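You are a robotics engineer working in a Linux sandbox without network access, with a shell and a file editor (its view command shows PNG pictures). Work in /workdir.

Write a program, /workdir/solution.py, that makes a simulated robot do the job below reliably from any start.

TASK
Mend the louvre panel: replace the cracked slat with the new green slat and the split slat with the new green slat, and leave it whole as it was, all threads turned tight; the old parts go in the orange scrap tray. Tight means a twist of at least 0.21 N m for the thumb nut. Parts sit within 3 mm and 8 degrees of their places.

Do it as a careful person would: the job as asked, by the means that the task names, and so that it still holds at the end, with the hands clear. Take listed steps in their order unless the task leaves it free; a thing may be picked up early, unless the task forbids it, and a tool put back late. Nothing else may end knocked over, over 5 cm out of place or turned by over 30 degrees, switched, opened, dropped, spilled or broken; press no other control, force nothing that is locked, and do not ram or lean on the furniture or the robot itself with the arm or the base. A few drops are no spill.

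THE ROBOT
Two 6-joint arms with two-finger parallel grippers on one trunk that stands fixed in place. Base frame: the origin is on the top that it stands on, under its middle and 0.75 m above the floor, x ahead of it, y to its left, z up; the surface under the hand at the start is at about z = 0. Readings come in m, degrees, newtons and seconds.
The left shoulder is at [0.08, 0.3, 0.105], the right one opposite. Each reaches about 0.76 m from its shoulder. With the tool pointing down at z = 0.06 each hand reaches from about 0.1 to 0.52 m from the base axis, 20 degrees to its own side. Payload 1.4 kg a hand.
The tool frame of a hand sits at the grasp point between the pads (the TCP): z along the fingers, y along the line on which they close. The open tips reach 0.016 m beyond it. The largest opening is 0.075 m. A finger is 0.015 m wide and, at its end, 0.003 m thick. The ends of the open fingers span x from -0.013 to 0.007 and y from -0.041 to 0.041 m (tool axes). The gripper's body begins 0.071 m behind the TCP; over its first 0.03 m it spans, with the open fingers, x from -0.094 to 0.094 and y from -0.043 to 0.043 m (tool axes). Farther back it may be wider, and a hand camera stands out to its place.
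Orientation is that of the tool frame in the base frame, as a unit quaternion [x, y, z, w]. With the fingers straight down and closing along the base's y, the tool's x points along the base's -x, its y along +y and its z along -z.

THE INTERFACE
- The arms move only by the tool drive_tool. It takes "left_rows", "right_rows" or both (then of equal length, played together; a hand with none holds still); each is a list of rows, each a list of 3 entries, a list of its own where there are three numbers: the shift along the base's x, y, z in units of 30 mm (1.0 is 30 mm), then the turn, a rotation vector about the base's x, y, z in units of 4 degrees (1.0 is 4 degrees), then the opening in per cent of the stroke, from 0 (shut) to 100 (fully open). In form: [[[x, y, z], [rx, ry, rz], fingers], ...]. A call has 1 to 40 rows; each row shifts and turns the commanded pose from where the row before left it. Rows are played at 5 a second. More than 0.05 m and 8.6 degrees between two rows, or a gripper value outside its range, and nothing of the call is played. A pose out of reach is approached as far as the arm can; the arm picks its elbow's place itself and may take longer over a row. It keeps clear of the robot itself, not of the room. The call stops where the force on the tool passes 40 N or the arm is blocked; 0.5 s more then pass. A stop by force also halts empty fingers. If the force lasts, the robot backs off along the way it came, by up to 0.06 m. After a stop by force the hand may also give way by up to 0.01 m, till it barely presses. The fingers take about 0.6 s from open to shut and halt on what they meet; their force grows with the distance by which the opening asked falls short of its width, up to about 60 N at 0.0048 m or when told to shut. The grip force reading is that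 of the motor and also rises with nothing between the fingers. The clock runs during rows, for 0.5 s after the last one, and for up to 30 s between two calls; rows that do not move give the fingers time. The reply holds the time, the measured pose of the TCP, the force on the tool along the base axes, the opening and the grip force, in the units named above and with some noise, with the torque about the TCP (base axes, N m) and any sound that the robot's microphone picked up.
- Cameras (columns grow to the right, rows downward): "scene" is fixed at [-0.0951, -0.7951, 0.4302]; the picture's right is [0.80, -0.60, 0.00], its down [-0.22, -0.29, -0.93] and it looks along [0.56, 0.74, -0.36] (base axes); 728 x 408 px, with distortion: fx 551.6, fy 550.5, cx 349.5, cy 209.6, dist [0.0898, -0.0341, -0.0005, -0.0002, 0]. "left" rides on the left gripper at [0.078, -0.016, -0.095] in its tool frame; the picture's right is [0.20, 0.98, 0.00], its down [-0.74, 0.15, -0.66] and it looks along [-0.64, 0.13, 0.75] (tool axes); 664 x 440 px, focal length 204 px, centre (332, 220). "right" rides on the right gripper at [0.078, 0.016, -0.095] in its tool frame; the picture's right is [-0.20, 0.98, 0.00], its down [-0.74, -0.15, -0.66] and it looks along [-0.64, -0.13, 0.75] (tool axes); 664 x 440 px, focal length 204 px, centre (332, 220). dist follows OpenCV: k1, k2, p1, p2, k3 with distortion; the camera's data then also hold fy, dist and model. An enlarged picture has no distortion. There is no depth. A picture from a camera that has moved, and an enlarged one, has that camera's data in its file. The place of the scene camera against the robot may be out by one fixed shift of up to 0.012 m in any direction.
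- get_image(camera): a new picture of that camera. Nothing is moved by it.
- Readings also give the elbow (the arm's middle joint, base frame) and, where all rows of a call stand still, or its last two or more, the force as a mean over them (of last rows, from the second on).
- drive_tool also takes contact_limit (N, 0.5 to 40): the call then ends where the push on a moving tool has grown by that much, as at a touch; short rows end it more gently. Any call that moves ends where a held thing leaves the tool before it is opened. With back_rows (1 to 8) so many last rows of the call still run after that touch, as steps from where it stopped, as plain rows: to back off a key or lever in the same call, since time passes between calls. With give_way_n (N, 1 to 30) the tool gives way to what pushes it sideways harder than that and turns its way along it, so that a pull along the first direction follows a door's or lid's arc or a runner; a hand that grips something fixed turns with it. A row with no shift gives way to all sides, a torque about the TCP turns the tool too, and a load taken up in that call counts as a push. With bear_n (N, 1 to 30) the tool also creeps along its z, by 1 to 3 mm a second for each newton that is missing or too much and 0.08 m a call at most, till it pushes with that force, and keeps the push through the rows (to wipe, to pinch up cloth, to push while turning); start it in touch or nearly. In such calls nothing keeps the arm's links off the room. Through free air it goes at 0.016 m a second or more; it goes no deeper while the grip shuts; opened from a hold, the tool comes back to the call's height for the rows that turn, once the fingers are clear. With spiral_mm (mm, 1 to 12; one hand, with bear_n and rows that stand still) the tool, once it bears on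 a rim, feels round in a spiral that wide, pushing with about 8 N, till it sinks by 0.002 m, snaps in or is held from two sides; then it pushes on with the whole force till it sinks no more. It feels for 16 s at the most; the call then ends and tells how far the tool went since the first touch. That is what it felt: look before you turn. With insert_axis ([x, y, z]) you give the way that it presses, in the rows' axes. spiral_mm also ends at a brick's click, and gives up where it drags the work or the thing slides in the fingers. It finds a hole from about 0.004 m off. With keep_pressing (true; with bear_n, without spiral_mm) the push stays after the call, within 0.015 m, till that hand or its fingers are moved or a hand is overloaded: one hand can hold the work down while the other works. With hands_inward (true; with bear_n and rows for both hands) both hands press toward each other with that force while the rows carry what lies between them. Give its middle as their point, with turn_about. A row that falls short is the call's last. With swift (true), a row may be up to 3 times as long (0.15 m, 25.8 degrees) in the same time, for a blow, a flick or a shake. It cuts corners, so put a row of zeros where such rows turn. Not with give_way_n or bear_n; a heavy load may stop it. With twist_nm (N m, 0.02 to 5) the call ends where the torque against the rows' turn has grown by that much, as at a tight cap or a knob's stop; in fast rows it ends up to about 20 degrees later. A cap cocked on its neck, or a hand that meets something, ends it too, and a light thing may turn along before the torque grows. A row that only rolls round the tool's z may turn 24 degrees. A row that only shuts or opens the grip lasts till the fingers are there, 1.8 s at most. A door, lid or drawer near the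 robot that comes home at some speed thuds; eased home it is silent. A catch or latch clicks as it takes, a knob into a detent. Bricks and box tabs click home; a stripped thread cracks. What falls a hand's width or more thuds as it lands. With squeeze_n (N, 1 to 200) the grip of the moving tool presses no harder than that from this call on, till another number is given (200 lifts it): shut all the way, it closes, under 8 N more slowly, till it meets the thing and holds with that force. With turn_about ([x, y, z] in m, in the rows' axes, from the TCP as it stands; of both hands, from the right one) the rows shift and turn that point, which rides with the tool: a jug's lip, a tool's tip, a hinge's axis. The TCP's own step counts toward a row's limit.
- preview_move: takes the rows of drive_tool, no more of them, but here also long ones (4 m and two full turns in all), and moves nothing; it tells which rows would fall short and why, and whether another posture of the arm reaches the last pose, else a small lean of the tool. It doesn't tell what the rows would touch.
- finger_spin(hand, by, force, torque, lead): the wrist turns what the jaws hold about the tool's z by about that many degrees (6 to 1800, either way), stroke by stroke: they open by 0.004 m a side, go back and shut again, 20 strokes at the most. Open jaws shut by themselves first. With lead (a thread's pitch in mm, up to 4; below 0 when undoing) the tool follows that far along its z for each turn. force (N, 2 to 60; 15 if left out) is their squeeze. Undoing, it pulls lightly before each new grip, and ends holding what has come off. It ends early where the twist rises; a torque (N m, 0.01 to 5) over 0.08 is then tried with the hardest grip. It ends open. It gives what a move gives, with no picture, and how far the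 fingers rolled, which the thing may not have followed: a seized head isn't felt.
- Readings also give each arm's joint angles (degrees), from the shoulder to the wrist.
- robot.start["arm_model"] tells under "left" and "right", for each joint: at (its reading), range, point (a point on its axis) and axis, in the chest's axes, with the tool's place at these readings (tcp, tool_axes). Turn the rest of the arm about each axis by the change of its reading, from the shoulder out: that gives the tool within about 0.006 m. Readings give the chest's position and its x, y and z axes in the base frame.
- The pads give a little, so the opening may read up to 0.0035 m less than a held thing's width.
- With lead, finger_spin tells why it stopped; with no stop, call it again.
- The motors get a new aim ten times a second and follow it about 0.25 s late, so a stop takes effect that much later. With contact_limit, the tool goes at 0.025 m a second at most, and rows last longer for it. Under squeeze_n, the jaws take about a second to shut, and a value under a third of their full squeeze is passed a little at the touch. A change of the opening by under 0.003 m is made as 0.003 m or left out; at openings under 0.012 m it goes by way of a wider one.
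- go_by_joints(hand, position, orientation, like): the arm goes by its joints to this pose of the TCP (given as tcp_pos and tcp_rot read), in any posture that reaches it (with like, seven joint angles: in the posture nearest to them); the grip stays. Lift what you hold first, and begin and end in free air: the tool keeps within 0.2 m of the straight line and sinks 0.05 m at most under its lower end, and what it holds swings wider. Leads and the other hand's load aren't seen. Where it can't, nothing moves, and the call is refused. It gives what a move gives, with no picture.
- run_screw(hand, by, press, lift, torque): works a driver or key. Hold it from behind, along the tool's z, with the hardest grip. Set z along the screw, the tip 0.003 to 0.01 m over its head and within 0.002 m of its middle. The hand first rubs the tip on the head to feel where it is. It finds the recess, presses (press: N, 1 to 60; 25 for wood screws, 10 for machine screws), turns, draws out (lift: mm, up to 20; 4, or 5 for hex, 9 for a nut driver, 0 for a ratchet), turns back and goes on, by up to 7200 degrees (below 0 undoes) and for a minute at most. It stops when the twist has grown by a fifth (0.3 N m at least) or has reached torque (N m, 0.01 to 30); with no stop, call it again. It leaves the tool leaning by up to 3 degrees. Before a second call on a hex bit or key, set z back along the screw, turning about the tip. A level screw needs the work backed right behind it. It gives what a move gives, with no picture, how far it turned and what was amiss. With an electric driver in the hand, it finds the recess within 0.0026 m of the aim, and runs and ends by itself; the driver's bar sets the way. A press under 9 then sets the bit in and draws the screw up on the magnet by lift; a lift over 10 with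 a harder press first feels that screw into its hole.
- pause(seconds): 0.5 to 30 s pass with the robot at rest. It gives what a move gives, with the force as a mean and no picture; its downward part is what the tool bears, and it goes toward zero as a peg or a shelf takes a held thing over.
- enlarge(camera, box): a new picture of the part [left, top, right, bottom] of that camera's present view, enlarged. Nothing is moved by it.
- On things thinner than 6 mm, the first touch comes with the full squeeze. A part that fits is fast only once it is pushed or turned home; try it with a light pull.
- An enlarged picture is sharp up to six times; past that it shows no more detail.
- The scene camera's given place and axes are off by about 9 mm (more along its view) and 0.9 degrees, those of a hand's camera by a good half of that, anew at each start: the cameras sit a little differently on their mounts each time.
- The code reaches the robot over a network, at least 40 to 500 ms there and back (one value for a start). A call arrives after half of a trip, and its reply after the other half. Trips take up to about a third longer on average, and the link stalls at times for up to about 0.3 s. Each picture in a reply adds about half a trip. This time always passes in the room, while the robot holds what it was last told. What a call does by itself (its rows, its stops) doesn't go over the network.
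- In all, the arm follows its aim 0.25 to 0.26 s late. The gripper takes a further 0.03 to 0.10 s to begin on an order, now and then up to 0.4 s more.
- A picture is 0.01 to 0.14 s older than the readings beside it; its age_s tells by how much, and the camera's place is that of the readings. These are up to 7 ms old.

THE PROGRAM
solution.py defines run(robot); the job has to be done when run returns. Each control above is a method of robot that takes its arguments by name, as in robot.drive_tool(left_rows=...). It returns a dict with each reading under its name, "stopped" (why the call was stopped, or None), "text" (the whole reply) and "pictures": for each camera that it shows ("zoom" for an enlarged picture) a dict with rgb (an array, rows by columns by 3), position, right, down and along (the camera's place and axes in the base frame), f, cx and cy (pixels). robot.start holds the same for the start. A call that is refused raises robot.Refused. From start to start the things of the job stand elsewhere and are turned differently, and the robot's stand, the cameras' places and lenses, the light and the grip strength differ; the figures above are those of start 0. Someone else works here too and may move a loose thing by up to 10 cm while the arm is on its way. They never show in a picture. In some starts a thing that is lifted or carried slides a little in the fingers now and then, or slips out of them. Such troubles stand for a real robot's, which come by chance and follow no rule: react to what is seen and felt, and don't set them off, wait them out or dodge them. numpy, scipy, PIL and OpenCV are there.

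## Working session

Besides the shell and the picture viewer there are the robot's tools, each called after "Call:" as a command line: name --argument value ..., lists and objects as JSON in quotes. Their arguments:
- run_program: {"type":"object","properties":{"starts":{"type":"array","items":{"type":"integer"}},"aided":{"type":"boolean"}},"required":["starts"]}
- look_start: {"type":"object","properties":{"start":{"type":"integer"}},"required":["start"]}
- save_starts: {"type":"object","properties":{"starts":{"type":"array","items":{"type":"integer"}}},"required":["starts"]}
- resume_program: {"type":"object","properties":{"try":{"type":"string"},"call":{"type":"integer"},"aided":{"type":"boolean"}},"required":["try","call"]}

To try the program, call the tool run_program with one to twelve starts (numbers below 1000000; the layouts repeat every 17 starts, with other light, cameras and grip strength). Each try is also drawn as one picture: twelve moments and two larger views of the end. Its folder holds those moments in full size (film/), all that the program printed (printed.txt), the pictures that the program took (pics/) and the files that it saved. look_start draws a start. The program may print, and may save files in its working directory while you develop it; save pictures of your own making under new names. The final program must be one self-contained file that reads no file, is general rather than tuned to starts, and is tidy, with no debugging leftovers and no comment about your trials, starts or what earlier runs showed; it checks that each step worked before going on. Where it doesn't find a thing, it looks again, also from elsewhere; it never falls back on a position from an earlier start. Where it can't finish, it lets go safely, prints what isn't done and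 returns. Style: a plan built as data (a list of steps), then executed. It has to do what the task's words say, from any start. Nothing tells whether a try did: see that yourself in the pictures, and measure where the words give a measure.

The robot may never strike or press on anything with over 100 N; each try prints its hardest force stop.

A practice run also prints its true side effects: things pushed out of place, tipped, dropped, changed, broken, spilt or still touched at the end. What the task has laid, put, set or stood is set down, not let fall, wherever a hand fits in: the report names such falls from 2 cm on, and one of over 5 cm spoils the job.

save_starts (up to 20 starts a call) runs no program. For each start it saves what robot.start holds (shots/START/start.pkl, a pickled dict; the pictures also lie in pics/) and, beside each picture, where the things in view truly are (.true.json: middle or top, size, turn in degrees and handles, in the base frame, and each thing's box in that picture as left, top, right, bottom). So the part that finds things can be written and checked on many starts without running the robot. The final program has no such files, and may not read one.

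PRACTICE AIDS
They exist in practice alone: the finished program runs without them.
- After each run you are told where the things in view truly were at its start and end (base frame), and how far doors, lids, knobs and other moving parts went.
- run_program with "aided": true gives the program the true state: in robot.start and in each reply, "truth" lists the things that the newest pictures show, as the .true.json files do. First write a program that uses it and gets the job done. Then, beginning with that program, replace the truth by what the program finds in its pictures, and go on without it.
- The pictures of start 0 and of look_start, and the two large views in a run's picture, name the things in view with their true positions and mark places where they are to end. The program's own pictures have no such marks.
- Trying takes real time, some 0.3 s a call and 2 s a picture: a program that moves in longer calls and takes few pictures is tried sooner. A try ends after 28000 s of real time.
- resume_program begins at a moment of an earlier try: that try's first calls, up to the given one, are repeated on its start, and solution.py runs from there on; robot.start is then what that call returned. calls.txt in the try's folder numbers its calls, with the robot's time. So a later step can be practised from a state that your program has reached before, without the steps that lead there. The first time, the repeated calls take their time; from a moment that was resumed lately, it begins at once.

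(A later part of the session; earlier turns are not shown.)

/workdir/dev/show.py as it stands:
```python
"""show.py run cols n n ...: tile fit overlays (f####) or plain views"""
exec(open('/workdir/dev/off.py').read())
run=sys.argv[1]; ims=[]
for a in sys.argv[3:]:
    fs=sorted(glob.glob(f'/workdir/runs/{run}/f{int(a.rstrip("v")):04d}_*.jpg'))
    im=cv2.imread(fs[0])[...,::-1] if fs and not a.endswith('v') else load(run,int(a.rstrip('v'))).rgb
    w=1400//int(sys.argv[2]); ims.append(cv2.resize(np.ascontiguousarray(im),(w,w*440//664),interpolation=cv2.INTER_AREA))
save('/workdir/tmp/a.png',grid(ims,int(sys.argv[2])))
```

```bash
cd /workdir && awk '/=== step 7/,/=== step 8/' runs/023_start62/out.txt | cut -c1-200 | head -70; awk -F'[# ]' '$2>=294 && $2<=375' runs/023_start62/log.txt | cut -c1-190
```

```text
=== step 7 take off the far strip: call 274, clock 414, real 828
DEV spot [228.0 -384.0 0.0 | 0.00 0.00 0.00]
> take_out ('strip', 1) #277
   fit [281] 48 [342.0 -171.6 -1.3 | -0.10 -1.08 -6.19] moved [1.1 -1.2 -1.3 | -0.04 -1.08 -0.05] 0.84
   fit [285] 48 [342.1 -172.1 -1.3 | -0.11 -0.93 -6.33] moved [0.2 -0.4 -1.3 | -0.06 -0.94 -0.14] 0.81
DEV gripped [-0.4 -0.6 -0.6 | 0.30 -0.33 0.06] 0.028
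> put_away right #295
TROUBLE the right arm met something on its way #302
> put_away right #302
DEV spot [228.0 -384.0 0.0 | 0.00 0.00 0.00]
TROUBLE the right arm met something on its way #311
> put_away right #311
DEV spot [228.0 -384.0 0.0 | 0.00 0.00 0.00]
TROUBLE the right arm met something on its way #320
> put_away right #320
DEV spot [228.0 -384.0 0.0 | 0.00 0.00 0.00]
TROUBLE the right arm met something on its way #329
> put_away right #329
DEV spot [228.0 -384.0 0.0 | 0.00 0.00 0.00]
   fit [339, 338] 4 [218.1 -383.6 41.6 | 0.18 -178.94 0.02] moved [-2.8 -0.0 2.8 | -0.00 1.23 -0.13] 0.03
DEV seek [339, 338] [('0.042 0.95', '[220.5 -384.7 42.9 | 0.09 -169.35 0.06]'), ('0.000 0.00', '[215.3 -383.5 44.4 | 0.01 179.83 -0.02]')]
DEV in hand [-0.4 0.0 -0.6 | 0.00 -0.33 0.00] -> [-5.8 -1.1 1.0 | 0.03 10.50 -0.07] 0.85
> lay_down right #339
TROUBLE the right arm met something on its way #344
> put_away right #344
DEV spot [208.0 -384.0 0.0 | 0.00 0.00 0.00]
TROUBLE the right arm met something on its way #353
> put_away right #353
DEV spot [240.0 -360.0 0.0 | 0.00 0.00 0.00]
   fit [361, 360] 4 [227.7 -361.3 45.8 | -0.06 179.26 -0.26] moved [2.6 -0.0 -3.8 | 0.00 0.43 -0.00] 1.00
DEV in hand [-5.8 -1.1 1.0 | 0.03 10.50 -0.07] -> [-3.2 -0.0 -2.8 | 0.00 10.92 -0.00] 1.00
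> lay_down right #361
   #366 drive_tool right hand out of reach, approached as far as the arm can: row 1 (row 1: the arm would meet the robot's body; short by 0.003 m and 0.0 degrees)
   #367 drive_tool right hand out of reach, approached as far as the arm can: row 1 (row 1: the arm would meet the robot's body; short by 0.004 m and 0.0 degrees)
   #369 drive_tool right hand out of reach, approached as far as the arm can: row 1 (row 1: the arm would meet the robot's body; short by 0.003 m and 0.0 degrees)
   #372 drive_tool right hand out of reach, approached as far as the arm can: row 1 (row 1: the arm would meet the robot's body; short by 0.004 m and 0.0 degrees)
   #373 drive_tool right hand out of reach, approached as far as the arm can: row 1 (row 1: the arm would meet the robot's body; short by 0.003 m and 0.0 degrees)
   #374 drive_tool right hand out of reach, approached as far as the arm can: row 1 (row 1: the arm would meet the robot's body; short by 0.003 m and 0.0 degrees)
   #375 drive_tool right hand out of reach, approached as far as the arm can: row 1 (row 1: the arm would meet the robot's body; short by 0.004 m and 0.0 degrees)
   #376 drive_tool right hand out of reach, approached as far as the arm can: row 1 (row 1: the arm would meet the robot's body; short by 0.003 m and 0.0 degrees)
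   #377 drive_tool right hand out of reach, approached as far as the arm can: row 1 (row 1: the arm would meet the robot's body; short by 0.003 m and 0.0 degrees)
   #380 drive_tool right hand out of reach, approached as far as the arm can: row 1 (row 1: the arm would meet the robot's body; short by 0.004 m and 0.0 degrees)
   #381 drive_tool right hand out of reach, approached as far as the arm can: row 1 (row 1: the arm would meet the robot's body; short by 0.004 m and 0.0 degrees)
   #382 drive_tool right hand out of reach, approached as far as the arm can: row 1 (row 1: the arm would meet the robot's body; short by 0.003 m and 0.0 degrees)
   #383 drive_tool right hand out of reach, approached as far as the arm can: row 1 (row 1: the arm would meet the robot's body; short by 0.004 m and 0.0 degrees)
   #386 drive_tool right hand out of reach, approached as far as the arm can: row 1 (row 1: the arm would meet the robot's body; short by 0.003 m and 0.0 degrees)
   #387 drive_tool right hand out of reach, approached as far as the arm can: row 1 (row 1: the arm would meet the robot's body; short by 0.003 m and 0.0 degrees)
   #388 drive_tool right hand out of reach, approached as far as the arm can: row 1 (row 1: the arm would meet the robot's body; short by 0.003 m and 0.0 degrees)
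   #389 drive_tool right hand out of reach, approached as far as the arm can: row 1 (row 1: the arm would meet the robot's body; short by 0.004 m and 0.0 degrees)
   #390 drive_tool right hand out of reach, approached as far as the arm can: row 1 (row 1: the arm would meet the robot's body; short by 0.003 m and 0.0 degrees)
   #391 drive_tool right hand out of reach, approached as far as the arm can: row 1 (row 1: the arm would meet the robot's body; short by 0.003 m and 0.0 degrees)
   #392 drive_tool right hand out of reach, approached as far as the arm can: row 1 (row 1: the arm would meet the robot's body; short by 0.003 m and 0.0 degrees)
   #393 drive_tool right hand out of reach, approached as far as the arm can: row 1 (row 1: the arm would meet the robot's body; short by 0.003 m and 0.0 degrees)
   #395 drive_tool right hand out of reach, approached as far as the arm can: row 1 (row 1: the arm would meet the robot's body; short by 0.003 m and 0.0 degrees)
   #396 drive_tool right hand out of reach, approached as far as the arm can: row 1 (row 1: the arm would meet the robot's body; short by 0.003 m and 0.0 degrees)
   #397 drive_tool right hand out of reach, approached as far as the arm can: row 1 (row 1: the arm would meet the robot's body; short by 0.004 m and 0.0 degrees)
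   #398 drive_tool right hand out of reach, approached as far as the arm can: row 1 (row 1: the arm would meet the robot's body; short by 0.004 m and 0.0 degrees)
   #399 drive_tool right hand out of reach, approached as far as the arm can: row 1 (row 1: the arm would meet the robot's body; short by 0.003 m and 0.0 degrees)
   #400 drive_tool right hand out of reach, approached as far as the arm can: row 1 (row 1: the arm would meet the robot's body; short by 0.003 m and 0.0 degrees)
   #401 drive_tool right hand out of reach, approached as far as the arm can: row 1 (row 1: the arm would meet the robot's body; short by 0.004 m and 0.0 degrees)
   #402 drive_tool right hand out of reach, approached as far as the arm can: row 1 (row 1: the arm would meet the robot's body; short by 0.003 m and 0.0 degrees)
   #403 drive_tool right hand out of reach, approached as far as the arm can: row 1 (row 1: the arm would meet the robot's body; short by 0.003 m and 0.0 degrees)
   #404 drive_tool right hand out of reach, approached as far as the arm can: row 1 (row 1: the arm would meet the robot's body; short by 0.003 m and 0.0 degrees)
DEV set down [0.8 -0.6 8.6 | 0.07 -0.14 -0.05] [-0.1  0.2  0.4] [-0.01  0.03  0.  ]
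   fit [410] 44 [340.4 -168.6 -0.5 | -0.01 0.25 -5.96] moved [-2.1 3.2 -0.5 | -0.02 0.24 0.37] 0.70
=== step 8 lay the first damaged slat in the tray: call 410, clock 572, real 1141
#294 t=437.0 right n=2 {} pos [ 438.6 -190.3   47.5] F [0.3, 0.2, 0.3] T [0.0, 0.03, 0.0] open 28.0 grip 52 
#295 t=439.9 right n=12 {'contact_limit': 9.0} pos [ 437.5 -190.7   82.6] F [-0.5, -0.2, -2.0] T [0.0, -0.01, -0.01] open 28.0 grip 52 
#296 t=440.9 right n=2 {} pos [ 437.3 -192.    98.2] F [-1.8, -1.2, -1.1] T [-0.04, 0.0, 0.0] open 28.0 grip 53 
#297 t=442.9 right n=7 {} pos [ 310.  -264.3   97.3] F [1.4, 0.5, 0.5] T [0.01, 0.01, 0.03] open 28.0 grip 52 
#298 t=445.1 right n=8 {} pos [ 227.2 -390.1   96.4] F [-0.2, 0.2, -1.2] T [-0.02, -0.01, 0.02] open 28.0 grip 52 
#299 t=446.5 right n=4 {} pos [ 225.  -390.1   47. ] F [0.6, 0.5, 7.8] T [-0.01, -0.02, 0.05] open 28.0 grip 52 
#300 t=447.5 right n=2 {} pos [ 225.2 -389.3   46.3] F [1.3, -1.2, 13.1] T [0.05, -0.12, 0.06] open 28.0 grip 52 
#301 t=448.5 right n=2 {} pos [ 225.2 -389.1   45.8] F [0.7, -0.4, 17.0] T [0.08, -0.07, 0.05] open 28.0 grip 52 
#302 t=449.3 right n=1 {} pos [ 225.6 -388.7   47. ] F [0.4, -1.4, 7.1] T [0.05, 0.2, 0.09] open 28.0 grip 52 
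#303 t=450.5 right n=3 {} pos [ 223.3 -386.8   87.9] F [-0.2, -0.8, -1.2] T [-0.01, -0.01, 0.02] open 28.0 grip 52 
#304 t=452.5 right n=7 {} pos [ 309.  -388.4  189.3] F [-3.6, 0.0, -2.9] T [-0.02, -0.01, 0.02] open 28.0 grip 52 
#306 t=455.0 right n=8 {} pos [ 309.3 -266.8  100.4] F [-0.3, -0.9, -0.4] T [0.0, -0.01, 0.01] open 28.0 grip 52 
#307 t=457.0 right n=7 {} pos [ 227.5 -388.3   97.2] F [0.7, 0.1, -1.4] T [0.0, 0.02, 0.01] open 28.0 grip 52 
#308 t=458.4 right n=4 {} pos [ 224.4 -387.9   46.8] F [0.0, -0.4, 8.7] T [0.08, 0.04, 0.04] open 28.0 grip 52 
#309 t=459.4 right n=2 {} pos [ 224.4 -387.6   46.1] F [-0.5, 0.7, 13.5] T [0.04, -0.09, 0.03] open 28.0 grip 52 
#310 t=460.4 right n=2 {} pos [ 224.5 -387.5   45.3] F [-3.4, 1.7, 17.3] T [0.06, -0.37, 0.1] open 28.0 grip 52 
#311 t=461.1 right n=1 {} pos [ 224.5 -388.    46.9] F [2.5, 2.3, 6.5] T [0.03, 0.21, 0.04] open 28.0 grip 52 
#312 t=462.4 right n=3 {} pos [ 222.1 -386.9   87.4] F [-1.1, -0.2, -0.9] T [-0.04, 0.0, 0.01] open 28.0 grip 51 
#313 t=464.4 right n=7 {} pos [ 306.2 -388.   191.8] F [-0.9, 0.4, -1.4] T [-0.03, 0.0, 0.02] open 28.0 grip 52 
#315 t=466.9 right n=8 {} pos [ 312.2 -269.6  100.6] F [-0.4, -0.2, -0.9] T [0.03, -0.02, 0.0] open 28.0 grip 52 
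#316 t=469.0 right n=7 {} pos [ 227.9 -387.5   92. ] F [1.6, -0.5, 0.8] T [-0.04, 0.0, 0.01] open 28.0 grip 52 
#317 t=470.4 right n=4 {} pos [ 225.1 -390.2   47. ] F [1.0, 1.4, 6.8] T [0.02, -0.03, -0.13] open 28.0 grip 52 
#318 t=471.4 right n=2 {} pos [ 225.6 -388.7   46.1] F [0.4, -0.7, 11.7] T [0.07, -0.04, 0.02] open 28.0 grip 52 
#319 t=472.3 right n=2 {} pos [ 225.4 -388.8   45.7] F [0.8, -0.6, 16.0] T [0.1, 0.0, 0.06] open 28.0 grip 52 
#320 t=473.1 right n=1 {} pos [ 225.3 -389.    46.9] F [1.0, -0.6, 5.4] T [0.08, 0.11, 0.07] open 28.0 grip 52 
#321 t=474.4 right n=3 {} pos [ 224.  -388.2   89.6] F [0.1, -0.7, -1.3] T [-0.04, 0.0, 0.01] open 28.0 grip 52 
#322 t=476.4 right n=7 {} pos [ 310.1 -387.5  190.8] F [-0.4, -0.1, -0.2] T [0.03, -0.01, 0.02] open 28.0 grip 52 
#324 t=478.8 right n=8 {} pos [ 306.5 -266.7   98.4] F [0.7, -1.2, -0.7] T [-0.02, 0.03, -0.01] open 28.0 grip 52 
#325 t=480.8 right n=7 {} pos [ 229.1 -388.9   95. ] F [0.0, 0.0, 0.0] T [0.01, -0.03, 0.03] open 28.0 grip 52 
#326 t=482.2 right n=4 {} pos [ 223.7 -388.6   46.6] F [1.2, 0.5, 5.7] T [0.0, 0.08, 0.02] open 28.0 grip 52 
#327 t=483.2 right n=2 {} pos [ 224.4 -388.2   45.9] F [-0.7, 0.3, 12.1] T [0.01, -0.13, 0.01] open 28.0 grip 52 
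#328 t=484.2 right n=2 {} pos [ 224.4 -388.2   45.4] F [-1.9, 0.7, 15.1] T [0.03, -0.1, 0.0] open 28.0 grip 52 
#329 t=485.0 right n=1 {} pos [ 224.3 -388.3   46.6] F [-0.3, 0.5, 4.1] T [0.03, 0.19, 0.08] open 28.0 grip 52 
#330 t=486.2 right n=3 {} pos [ 224.8 -387.5   88.1] F [0.9, -0.3, -0.6] T [-0.01, 0.01, 0.01] open 28.0 grip 52 
#331 t=488.2 right n=7 {} pos [ 305.6 -388.9  191.6] F [-1.9, 1.4, -3.2] T [0.02, -0.05, 0.01] open 28.0 grip 52 
#333 t=490.7 right n=8 {} pos [ 311.2 -265.1   96.8] F [0.5, -0.7, 0.1] T [0.02, 0.03, 0.01] open 28.0 grip 52 
#334 t=492.9 right n=8 {} pos [ 226.2 -389.3   95.9] F [0.4, 0.4, -0.2] T [0.0, 0.0, 0.01] open 28.0 grip 52 
#335 t=494.3 right n=4 {} pos [ 225.  -388.4   46.4] F [1.7, 0.7, 5.2] T [0.0, 0.05, 0.02] open 28.0 grip 52 
#336 t=495.2 right n=2 {} pos [ 224.9 -388.6   45.9] F [-0.7, 1.1, 10.0] T [0.01, 0.0, -0.02] open 28.0 grip 52 
#337 t=496.2 right n=2 {} pos [ 225.3 -387.8   45.5] F [0.9, -0.2, 14.5] T [0.05, -0.09, -0.03] open 28.0 grip 52 
#340 t=499.1 right n=4 {} pos [ 225.6 -388.4   79.1] F [-0.1, -0.1, -0.8] T [0.0, 0.03, 0.01] open 28.0 grip 52 
#341 t=500.4 right n=3 {} pos [ 219.8 -387.5   99.7] F [-0.8, 0.6, -1.1] T [-0.01, 0.03, -0.04] open 28.0 grip 52 
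#342 t=501.7 right n=4 {} pos [ 218.4 -388.    47. ] F [-1.8, -0.3, 10.5] T [0.06, 0.11, 0.01] open 28.0 grip 52 
#343 t=502.7 right n=2 {} pos [ 217.7 -388.    44.8] F [-3.6, -0.4, 22.6] T [0.08, 0.06, 0.02] open 28.0 grip 52 
#344 t=503.5 right n=1 {} pos [ 218.1 -388.3   46.9] F [-0.5, 2.0, 9.8] T [-0.01, 0.18, 0.01] open 28.0 grip 51 
#345 t=505.0 right n=4 {} pos [ 216.8 -388.2   87.9] F [0.2, 0.7, -1.5] T [-0.06, -0.01, 0.0] open 28.0 grip 52 
#346 t=507.0 right n=7 {} pos [ 314.7 -387.1  192.5] F [-0.5, 0.6, -1.2] T [0.04, -0.02, 0.01] open 28.0 grip 52 
#348 t=509.4 right n=8 {} pos [ 309.6 -278.7  102.2] F [1.2, -3.4, 2.7] T [0.11, -0.21, -0.28] open 28.0 grip 52 
#349 t=511.6 right n=8 {} pos [ 203.7 -379.3   89.3] F [0.4, 0.6, 0.1] T [-0.02, 0.0, 0.04] open 28.0 grip 52 
#350 t=513.0 right n=4 {} pos [ 210.3 -388.5   47.5] F [-0.5, 0.5, 7.1] T [0.05, -0.09, -0.01] open 28.0 grip 52 
#351 t=514.0 right n=2 {} pos [ 209.8 -389.    47. ] F [0.0, 1.6, 14.2] T [0.09, -0.25, 0.22] open 28.0 grip 52 
#352 t=515.0 right n=2 {} pos [ 209.4 -389.2   46.6] F [1.1, 1.5, 19.6] T [0.08, -0.11, 0.14] open 28.0 grip 52 
#353 t=515.8 right n=1 {} pos [ 209.4 -388.8   47.4] F [-0.3, 1.0, 7.9] T [0.11, 0.11, 0.14] open 28.0 grip 52 
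#354 t=517.0 right n=3 {} pos [ 199.3 -388.3   89.4] F [0.5, 0.1, -1.8] T [0.05, -0.02, 0.0] open 28.0 grip 52 
#355 t=519.2 right n=8 {} pos [ 312.3 -390.4  191.6] F [-0.6, 0.1, -1.4] T [-0.03, -0.01, -0.01] open 28.0 grip 52 
#357 t=521.7 right n=8 {} pos [ 311.  -265.5   96.2] F [3.0, -0.7, 0.3] T [0.03, 0.03, -0.03] open 28.0 grip 52 
#358 t=523.7 right n=7 {} pos [ 239.2 -363.5   96.5] F [1.2, -0.2, -0.2] T [-0.01, -0.02, 0.03] open 28.0 grip 52 
#359 t=525.1 right n=4 {} pos [ 240.7 -364.6   43.5] F [0.8, 0.1, 0.9] T [0.0, -0.13, 0.06] open 28.0 grip 52 
#362 t=526.9 right n=4 {} pos [ 237.3 -362.9   92.8] F [-0.5, -0.9, -0.7] T [-0.07, 0.03, 0.0] open 28.0 grip 52 
#363 t=528.1 right n=3 {} pos [ 235.7 -363.4   99.9] F [0.8, -0.8, 0.6] T [-0.04, -0.01, 0.02] open 28.0 grip 52 
#364 t=529.5 right n=4 {} pos [ 236.5 -363.    32. ] F [-0.2, 0.7, 0.8] T [0.05, -0.04, 0.01] open 28.0 grip 52 
#365 t=530.5 right n=2 {} pos [ 235.  -364.1   29.7] F [0.7, -0.7, -0.3] T [-0.01, 0.01, -0.03] open 28.0 grip 53 
#366 t=531.2 right n=2 {} pos [ 235.  -364.1   29.7] F [0.8, 0.4, 0.7] T [-0.01, 0.0, -0.01] open 28.0 grip 52 right hand out of reach, approached as far as the arm can: row 1 (row 1: the ar
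#367 t=532.0 right n=2 {} pos [ 235.  -364.1   29.7] F [0.3, 0.2, -1.3] T [-0.02, 0.0, 0.0] open 28.0 grip 52 right hand out of reach, approached as far as the arm can: row 1 (row 1: the arm
#368 t=533.0 right n=2 {} pos [ 236.5 -364.3   26.8] F [0.2, 0.4, -0.6] T [0.01, 0.02, 0.02] open 28.0 grip 52 
#369 t=533.8 right n=2 {} pos [ 236.5 -364.3   26.8] F [-0.4, 0.0, -0.5] T [-0.03, -0.02, -0.02] open 28.0 grip 52 right hand out of reach, approached as far as the arm can: row 1 (row 1: th
#370 t=534.8 right n=2 {} pos [ 236.5 -364.3   26.8] F [-0.1, 0.0, -0.3] T [0.0, 0.03, -0.04] open 28.0 grip 52 
#371 t=535.8 right n=2 {} pos [ 236.5 -364.3   26.8] F [-0.3, 0.5, -0.3] T [0.0, 0.01, -0.03] open 28.0 grip 52 
#372 t=536.6 right n=2 {} pos [ 236.5 -364.3   26.8] F [0.0, 0.6, -0.4] T [0.01, -0.02, 0.01] open 28.0 grip 52 right hand out of reach, approached as far as the arm can: row 1 (row 1: the a
#373 t=537.4 right n=2 {} pos [ 236.5 -364.3   26.8] F [0.1, -0.4, -1.0] T [0.03, -0.02, 0.01] open 28.0 grip 52 right hand out of reach, approached as far as the arm can: row 1 (row 1: the 
#374 t=538.2 right n=2 {} pos [ 236.5 -364.3   26.8] F [0.1, 0.2, 0.0] T [-0.02, 0.04, 0.01] open 28.0 grip 52 right hand out of reach, approached as far as the arm can: row 1 (row 1: the ar
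#375 t=539.0 right n=2 {} pos [ 236.5 -364.3   26.8] F [0.8, 1.6, -0.1] T [0.01, 0.01, 0.02] open 28.0 grip 52 right hand out of reach, approached as far as the arm can: row 1 (row 1: the ar
```

```bash
cd /workdir && cat src/e_room.py; grep -n "DEV spot" runs/023_start*/out.txt | awk '{print $1,$3,$4}' | tr '\n' ';' | cut -c1-3000; python3 dev/show.py 023_start62 2 305v 338v 360v 276v 2>&1 | tail -3; ls runs/023_start62/v027*
```

```text
# ---------------------------------------------------------------- finding things

NEAR, FAR = -1, 1
FRAME, TRAY, REST = ("frame", 0), ("tray", 0), ("rest", 0)
NEW_SLATS = [("slat", "new 0"), ("slat", "new 1")]
SLOTS = [shift(0, y, REST_Z) for y in both(0.031)]
SEATS = {**{("nut", s): shift(s * STUD_X, 0, STRIP_TOP) for s in both(1)},
         **{("strip", s): flat(s * STUD_X, 0, 90, RAIL_TOP) for s in both(1)},
         **{("slat", i): shift(0, y, SLAT_Z) for i, y in enumerate(SLAT_Y)}}
SOLIDS = {"frame": frame_solids(), "tray": tray_solids(), "rest": rest_solids(),
          "nut": nut_solids(), "strip": strip_solids(), "slat": slat_solids()}
SEATED_SOLIDS = {**SOLIDS, "nut": plain_nut_solids()}
FOOTPRINTS = {"frame": (0.105, 0.15), "tray": (0.115, 0.075), "rest": (0.1, 0.065),
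              "nut": (0.014, 0.014), "strip": (0.148, 0.0145), "slat": (0.086, 0.022)}

# How a thing shows from above: its colour, its pattern at some heights, and its pose over that pattern.
Look = namedtuple("Look", "tell patches heights yaws pose")
LOOKS = {
    "frame": Look(is_green, [(0.125, 0.17, -1), (0.105, 0.15, 1), (0.075, 0.124, 0)], [0.002, STRIP_TOP],
                  range(-60, 61, 4), shift()),
    "tray": Look(is_orange, [(0.135, 0.095, -1), (0.115, 0.075, 1)], [0.002, 0.03], range(-88, 91, 2), shift()),
    "strip": Look(is_green, [(0.165, 0.026, -1), (0.148, 0.0145, 1)], [0.008], range(-90, 90, 3), shift()),
    "nut": Look(is_brass, [(0.021, 0.021, -1), (0.016, 0.016, 0), (0.011, 0.011, 1)], [0.014], [0], shift()),
    "slat": Look(is_green, [(0.1, 0.034, -1), (0.086, 0.022, 0), (0.073, 0.02, 1)], [0.009], range(-88, 91, 4),
                 shift(z=0.0075) @ turn(x=90 - SLAT_LEAN)),
    "racked slat": Look(is_green, [(0.1, 0.032, -1), (0.086, 0.022, 0), (0.073, 0.012, 1)], [REST_Z], range(-60, 61, 4),
                        shift(z=REST_Z)),
}

# How a loose part can lie: axes through its middle with z across its flat side, the turns about them that leave
# it the same, the attitudes that a fall leaves it in, the spread of a fall, and the tilt that still counts as flat.
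Body = namedtuple("Body", "axes same attitudes spread flat")
BODIES = {
    "nut": Body(shift(z=0.0098), [turn(z=a + b) for a in (0, 90, 30, -30, 60, -60) for b in (0, 180)],
                [turn(), turn(x=180), turn(x=90), turn(x=-90), turn(y=90), turn(y=-90)], (18, 18, 18, 20, 20, 20), 18),
    "strip": Body(shift(z=0.005), [turn(), turn(x=180), turn(z=180), turn(y=180)],
                  [turn(), turn(), turn(x=90)], (25, 22, 18, 12, 6, 12), 4),
    "slat": Body(turn(x=SLAT_LEAN - 90), [turn(), turn(x=180)],
                 [turn(), turn(x=55), turn(x=-55)], (18, 18, 18, 20, 6, 12), 20),
}
SURE, LIKELY, FAINT = 0.55, 0.35, 0.15
CLEAR_OUTLINE = 0.018
CELL = 0.004
TABLE = np.dstack([*np.mgrid[0.06:0.5:CELL, -0.56:0.56:CELL], np.zeros((110, 280))])
LOOKOUT, ELBOW_ROOM = 0.19, 0.09
LOOKS_ROUND = ((0, 0, 0.14), (-0.04, -0.07, 0.2), (0.04, 0.07, 0.2), (0, -0.16, 0.35), (0, 0.16, 0.35))


def settled(kind, pose):
    """The pose of a loose part, made flat if it is nearly so; a nut gets a level x axis."""
    body = BODIES[kind]
    T = pose @ body.axes
    if kind == "nut":
        across = np.cross(UP, T[:3, 2]) if body.flat < tilt(T) < 180 - body.flat else np.array([1.0, 0, 0])
        T = T @ turn(z=np.degrees(np.arctan2(across @ T[:3, 1], across @ T[:3, 0])))
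    up = T[2, :3]
    nearest = np.sign(up) * (np.abs(up) == np.abs(up).max())
    if up @ nearest > np.cos(np.radians(body.flat)):
        T = T @ turn(*np.degrees(np.cross(nearest, up)))
    return T @ inv(body.axes)


def same_poses(kind, pose):
    body = BODIES[kind]
    return [pose @ body.axes @ T @ inv(body.axes) for T in body.same]


def overhead(arm, x, y, z):
    """The hand pointing down over a place, or over the nearest one where it and its load keep clear of the arm."""
    shoulder_x, shoulder_y = arm.pivots[0, :2]
    load = np.linalg.norm(apply(arm.in_hand, corners(SOLIDS[arm.held[0]])), axis=1).max() if arm.held else 0
    room = ELBOW_ROOM + max(load, 0.07)
    nearest = max(0.17, shoulder_x + np.sqrt(max(room ** 2 - (y - shoulder_y) ** 2, 0)))
    poses = [flat(a, y, 0, z) @ DOWN for a in np.linspace(np.clip(x, nearest, 0.43), nearest, 8)]
    return next((pose for pose in poses if arm.reaches(pose)), poses[-1])


class Room:
    """What is known of the table: the poses of things, what sits in the frame, and where the top is bare."""

    def __init__(self, right, left):
        self.right, self.left = right, left
        self.pose = {}
        self.astray, self.last_found = {}, None
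        self.seated = set(SEATS)
        self.bare = np.zeros(TABLE.shape[:2], bool)

    def solids(self, thing):
        parts = sorted(self.seated) if thing == FRAME else []
        return SOLIDS[thing[0]] + [solid for part in parts for solid in moved(SEATED_SOLIDS[part[0]], SEATS[part])]

    def loads(self, without=None):
        """What the hands hold; for a part that is held out to be taken, the hand that holds it."""
        solids = []
        for arm in (self.right, self.left):
            if arm.held in self.pose:
                solids += moved(hand_solids(arm.opening), arm.tool)
            elif arm.held not in (None, without):
                solids += moved(SOLIDS[arm.held[0]], arm.tool @ arm.in_hand)
        return solids

    def scenery(self, without=None):
        return self.loads(without) + [solid for thing, pose in self.pose.items() if thing != without
                                      for solid in moved(self.solids(thing), pose)]

    def survey(self, arm, x, y, height=LOOKOUT):
        """Look down on a place from high up, and note where the table is bare."""
        arm.travel(overhead(arm, min(x - 0.08, 0.3), y, height), within=0.02)
        view = arm.look()
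        colours, seen = view.colours(TABLE, self.scenery())
        self.bare[seen] = is_bare(colours[seen])
        return view

    def candidates(self, view, thing, look, around, reach, count=4):
        """Poses [(share, pose)] at which a thing may be seen, the best fitting first."""
        known = [pose[:2, 3] for other, pose in self.pose.items() if other != thing and other[0] == thing[0]]
        fits = []
        for score, place in search(view, look, around, reach, self.loads(), count):
            if score > 0.3 and all(np.linalg.norm(place[:2, 3] - other) > 0.02 for other in known):
                spread = (12, 12, 12, 5, 5, 5) if thing == FRAME else (8, 8, 4, 12 if thing[0] == "slat" else 2, 2, 4)
                pose, share = fit([view], self.solids(thing), place @ look.pose, spread, self.scenery(thing), (12, 8, 4, 3, 1.5))
                fits.append((share, pose))
                if share > SURE:
                    break
        return sorted(fits, key=lambda found: -found[0])

    def find(self, arm, thing, around, look):
        """Look for a thing from above, first around a place and then from elsewhere."""
        self.pose.pop(thing, None)
        for dx, dy, reach in LOOKS_ROUND:
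            view = self.survey(arm, around[0] + dx, around[1] + dy)
            for share, pose in self.candidates(view, thing, look, around, reach)[:1]:
                if share > LIKELY:
                    self.pose[thing] = pose
                    return
        raise Failed(f"a {thing[0]} is not to be seen")

    def find_tray(self):
        """The tray is told by its colour, and from beside it, where a held slat does not hide it."""
        around = self.pose.get(TRAY, flat(0.3, 0.36))[:2, 3]
        for dx, dy, reach in LOOKS_ROUND * 2:
            view = self.survey(self.left, around[0] + dx + 0.03, max(around[1] + dy - 0.18, 0), 0.14)
            score, pose = search(view, LOOKS["tray"], around, reach, self.loads(), 1)[0]
            print("DEV tray %.2f" % score, fmt(pose))
            if score > 0.4:
                if np.linalg.norm(pose[:2, 3] - around) < 0.03:
                    self.pose[TRAY] = pose
                    return
                around = pose[:2, 3]
        raise Failed("the tray is not to be seen")

    def find_rest(self, around):
        """Find the new slats that are still on the rest, and the rest under them."""
        racked = [slat for slat in NEW_SLATS if REST not in self.pose or slat in self.pose]
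        for thing in racked + [REST]:
            self.pose.pop(thing, None)
        for slat in racked:
            self.find(self.left, slat, around, LOOKS["racked slat"])
        for slat, pose in zip(racked, sorted((self.pose[slat] for slat in racked), key=lambda pose: pose[1, 3])):
            self.pose[slat], self.pose[REST] = pose, level(pose @ inv(SLOTS[NEW_SLATS.index(slat)]))

    def sight(self, thing, views, enough=FAINT):
        """Bring a thing's pose up to date from close by; False if it is not where it was."""
        kind, before, others = thing[0], self.pose[thing], self.scenery(thing)
        spread = (5, 5, 3, 1, 1, 3)
        if kind == "slat":
            spread = (5, 5, 3, 4, 2, 3)
        elif kind in BODIES:
            before = settled(kind, before)
        else:
            before = level(before)
        pose, share = fit(views, self.solids(thing), before, spread, others)
        if share < SURE and len(views) > 1:
            sought, sought_share, outline = seek(views, SOLIDS[kind], LOOKS[kind].tell, [before], (8, 8, 6, 5, 3, 3), others)
            if kind == "nut" and outline > CLEAR_OUTLINE and share < enough:
                sought_share = 1.0
            pose, share = max((pose, share), (sought, sought_share), key=lambda found: found[1])
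        seen = share > SURE or (share > enough and distance(before, pose, lever=FOOTPRINTS[kind][0]) < 5 * MM)
        if seen:
            self.pose[thing] = pose
        return seen

    def arm_for(self, pose):
        return self.right if pose[1, 3] < 0.08 else self.left

    def places_to_search(self, kind, last):
        """Where a part was last, and then wherever its colour shows."""
        yield level(last)
        x, y = last[:2, 3]
        for dx, dy, reach in LOOKS_ROUND:
            view = self.survey(self.arm_for(shift(x, y + dy)), x + dx, y + dy)
            for score, place in search(view, LOOKS[kind], (x, y), reach, self.scenery(), 2):
                if score > 0.25:
                    yield place

    def views_round(self, kind, place):
        """Three enlarged views of a place, with the things under it brought up to date."""
        arm, (x, y) = self.arm_for(place), place[:2, 3]
        half = np.add(FOOTPRINTS[kind], 0.045)
        window, wide, close = apply(place, [(a, b, 0.02) for a in both(half[0]) for b in both(half[1])]), [], []
        for dx, dy in ((-0.06, 0), (0, -0.05), (0, 0.05)):
            arm.travel(overhead(arm, x + dx, y + dy, 0.115), within=0.01)
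            wide.append(arm.look())
            close.append(arm.zoom(window))
        for thing in (FRAME, REST, TRAY):
            if np.linalg.norm(self.pose[thing][:2, 3] - (x, y)) < 0.25:
                pose, share = fit(wide, self.solids(thing), level(self.pose[thing]), (5, 5, 3, 1, 1, 3), self.scenery(thing))
                if share > FAINT:
                    self.pose[thing] = pose
        return close

    def locate(self, part):
        """Find a part that has gone astray, however it lies."""
        kind, body = part[0], BODIES[part[0]]
        solids = moved(SOLIDS[kind], inv(body.axes))
        found = []
        for place in self.places_to_search(kind, self.astray[part]):
            views = self.views_round(kind, place)
            guesses = [raised(place, 0.022) @ attitude for attitude in body.attitudes]
            pose, share, outline = seek(views, solids, LOOKS[kind].tell, guesses, body.spread, self.scenery())
            rests = overlap(apply(raised(pose, -0.007), edge_points(solids, 0.003)[0]), self.scenery()) > 0
            plain = outline > CLEAR_OUTLINE and (share > FAINT or kind == "nut")
            if plain or (rests and outline * share > 0.003):
                found.append((outline, pose))
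            if plain or len(found) > 1:
                break
        if not found:
            raise Failed(f"a {kind} is not to be seen")
        del self.astray[part]
        self.last_found = part
        self.pose[part] = min(same_poses(kind, max(found, key=lambda entry: entry[0])[1] @ inv(body.axes)), key=tilt)
        self.note_if_seated(part)

    def sits_in(self, seat, pose):
        kind = seat[0]
        offs = [to_twist(inv(self.pose[FRAME] @ SEATS[seat]) @ T) for T in same_poses(kind, pose)]
        if kind == "nut":
            return np.linalg.norm(offs[0][:2]) < 3 * MM and offs[0][2] < 0.011 and tilt(pose) < 15
        ends = FOOTPRINTS[kind][0]
        slack = 2.5 * MM
        return any((np.abs(off) < (3.5 * MM, slack, slack, 0.15, slack / ends, slack / ends)).all() for off in offs)

    def note_if_seated(self, part):
        for seat in set(SEATS) - self.seated:
            if seat[0] == part[0] and self.sits_in(seat, self.pose[part]):
                self.seated.add(seat)
                del self.pose[part]
                return

    def free_spots(self, footprint, wish, room):
        """Level poses at which a footprint has bare table around it, those with room and near a wished one first."""
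        free = self.bare.copy()
        for thing, pose in self.pose.items():
            free &= (np.abs(apply(inv(level(pose)), TABLE)[..., :2]) > FOOTPRINTS[thing[0]]).any(-1)
        clearance = cv2.distanceTransform(np.uint8(free), cv2.DIST_L2, 5) * CELL
        radius = int(np.hypot(*footprint) / CELL) + 1
        cells = np.dstack([*np.mgrid[-radius:radius + 1, -radius:radius + 1] * CELL, np.zeros((2 * radius + 1,) * 2)])
        away = np.linalg.norm(TABLE[..., :2] - wish[:2, 3], axis=-1)
        yaws, scores = heading(wish) + np.array([0, -8, 8, -16, 16]), []
        for yaw in yaws:
            covered = (np.abs(apply(turn(z=-yaw), cells)[..., :2]) <= footprint).all(-1)
            least = cv2.erode(clearance, np.uint8(covered), borderValue=0)
            scores.append(np.where(least > 0, np.minimum(least, room) - 0.08 * away - 1e-4 * abs(yaw - yaws[0]), -1))
        scores = np.array(scores)
        while scores.max() > -1:
            k, i, j = np.unravel_index(scores.argmax(), scores.shape)
            yield flat(*TABLE[i, j, :2], yaws[k])
            scores[:, np.linalg.norm(TABLE - TABLE[i, j], axis=-1) < 0.015] = -1
runs/023_start20/out.txt:45:DEV [188.0 -116.0;runs/023_start20/out.txt:75:DEV [460.0 -420.0;runs/023_start20/out.txt:107:DEV [268.0 -456.0;runs/023_start20/out.txt:118:DEV [268.0 -384.0;runs/023_start20/out.txt:129:DEV [332.0 72.0;runs/023_start20/out.txt:188:DEV [344.0 56.0;runs/023_start33/out.txt:53:DEV [208.0 -128.0;runs/023_start33/out.txt:83:DEV [460.0 -392.0;runs/023_start33/out.txt:114:DEV [268.0 -456.0;runs/023_start33/out.txt:125:DEV [280.0 -408.0;runs/023_start33/out.txt:136:DEV [352.0 36.0;runs/023_start33/out.txt:181:DEV [348.0 36.0;runs/023_start34/out.txt:45:DEV [192.0 -140.0;runs/023_start34/out.txt:75:DEV [472.0 -428.0;runs/023_start34/out.txt:106:DEV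 [268.0 -456.0;runs/023_start34/out.txt:117:DEV [260.0 -384.0;runs/023_start34/out.txt:128:DEV [228.0 40.0;runs/023_start34/out.txt:185:DEV [236.0 40.0;runs/023_start37/out.txt:45:DEV [188.0 -116.0;runs/023_start37/out.txt:74:DEV [460.0 -420.0;runs/023_start37/out.txt:104:DEV [268.0 -456.0;runs/023_start37/out.txt:115:DEV [268.0 -396.0;runs/023_start37/out.txt:126:DEV [332.0 68.0;runs/023_start37/out.txt:169:DEV [332.0 56.0;runs/023_start41/out.txt:46:DEV [196.0 -92.0;runs/023_start41/out.txt:76:DEV [460.0 -432.0;runs/023_start41/out.txt:107:DEV [268.0 -456.0;runs/023_start41/out.txt:118:DEV [268.0 -388.0;runs/023_start41/out.txt:129:DEV [372.0 72.0;runs/023_start41/out.txt:177:DEV [364.0 52.0;runs/023_start47/out.txt:46:DEV [160.0 -88.0;runs/023_start47/out.txt:77:DEV [424.0 -416.0;runs/023_start47/out.txt:109:DEV [268.0 -460.0;runs/023_start47/out.txt:120:DEV [268.0 -384.0;runs/023_start47/out.txt:131:DEV [324.0 60.0;runs/023_start47/out.txt:176:DEV [328.0 56.0;runs/023_start50/out.txt:52:DEV [208.0 -128.0;runs/023_start50/out.txt:81:DEV [460.0 -392.0;runs/023_start50/out.txt:112:DEV [268.0 -456.0;runs/023_start50/out.txt:123:DEV [280.0 -408.0;runs/023_start50/out.txt:134:DEV [360.0 36.0;runs/023_start50/out.txt:194:DEV [348.0 36.0;runs/023_start52/out.txt:46:DEV [216.0 -136.0;runs/023_start52/out.txt:76:DEV [460.0 -440.0;runs/023_start52/out.txt:107:DEV [268.0 -456.0;runs/023_start52/out.txt:118:DEV [264.0 -392.0;runs/023_start52/out.txt:129:DEV [376.0 36.0;runs/023_start52/out.txt:171:DEV [376.0 36.0;runs/023_start56/out.txt:46:DEV [180.0 -108.0;runs/023_start56/out.txt:76:DEV [476.0 -440.0;runs/023_start56/out.txt:106:DEV [268.0 -456.0;runs/023_start56/out.txt:117:DEV [268.0 -384.0;runs/023_start56/out.txt:128:DEV [348.0 40.0;runs/023_start56/out.txt:174:DEV [340.0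 44.0;runs/023_start59/out.txt:48:DEV [184.0 -144.0;runs/023_start59/out.txt:77:DEV [460.0 -440.0;runs/023_start59/out.txt:108:DEV [268.0 -456.0;runs/023_start59/out.txt:119:DEV [268.0 -384.0;runs/023_start59/out.txt:130:DEV [324.0 28.0;runs/023_start59/out.txt:174:DEV [324.0 28.0;runs/023_start62/out.txt:45:DEV [192.0 -112.0;runs/023_start62/out.txt:75:DEV [460.0 -440.0;runs/023_start62/out.txt:106:DEV [268.0 -456.0;runs/023_start62/out.txt:117:DEV [228.0 -384.0;runs/023_start62/out.txt:125:DEV [228.0 -384.0;runs/023_
                                                                      ~~~~^^^^^^^^^^^^^^^^^^^^^^^^
  File "<string>", line 9, in load
FileNotFoundError: [Errno 2] No such file or directory: '/workdir/runs/023_start62/v0276.pkl'
runs/023_start62/v0277.pkl
```

```bash
cd /workdir && cat dev/show.py; python3 dev/show.py 023_start62 2 277v 305v 338v 360v 2>&1 | tail -3; cat src/b_parts.py | sed -n 1,83p | grep -n "strip\|hand_" ; grep -n "def is_bare" -A8 src/c_vision.py
```

```text
"""show.py run cols n n ...: tile fit overlays (f####) or plain views"""
exec(open('/workdir/dev/off.py').read())
run=sys.argv[1]; ims=[]
for a in sys.argv[3:]:
    fs=sorted(glob.glob(f'/workdir/runs/{run}/f{int(a.rstrip("v")):04d}_*.jpg'))
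    im=cv2.imread(fs[0])[...,::-1] if fs and not a.endswith('v') else load(run,int(a.rstrip('v'))).rgb
    w=1400//int(sys.argv[2]); ims.append(cv2.resize(np.ascontiguousarray(im),(w,w*440//664),interpolation=cv2.INTER_AREA))
save('/workdir/tmp/a.png',grid(ims,int(sys.argv[2])))
2:# Frame axes: x along the slats, y along the strips, z up from the table, origin between the studs.
42:def strip_solids():
67:def hand_solids(opening):
75:def hand_points(opening):
79:    return np.vstack([(u * s.corners + (1 - u) * s.corners[:, None]).reshape(-1, 3) for s in hand_solids(opening)[:2] + bulk])
74:def is_bare(rgb):
75-    off, full = table_like(rgb)
76-    return full & (np.abs(off) < 10)
77-
78-
79-def is_green(rgb):
80-    return np.clip(greenness(rgb) / 0.1, -1, 1)
81-
82-
```

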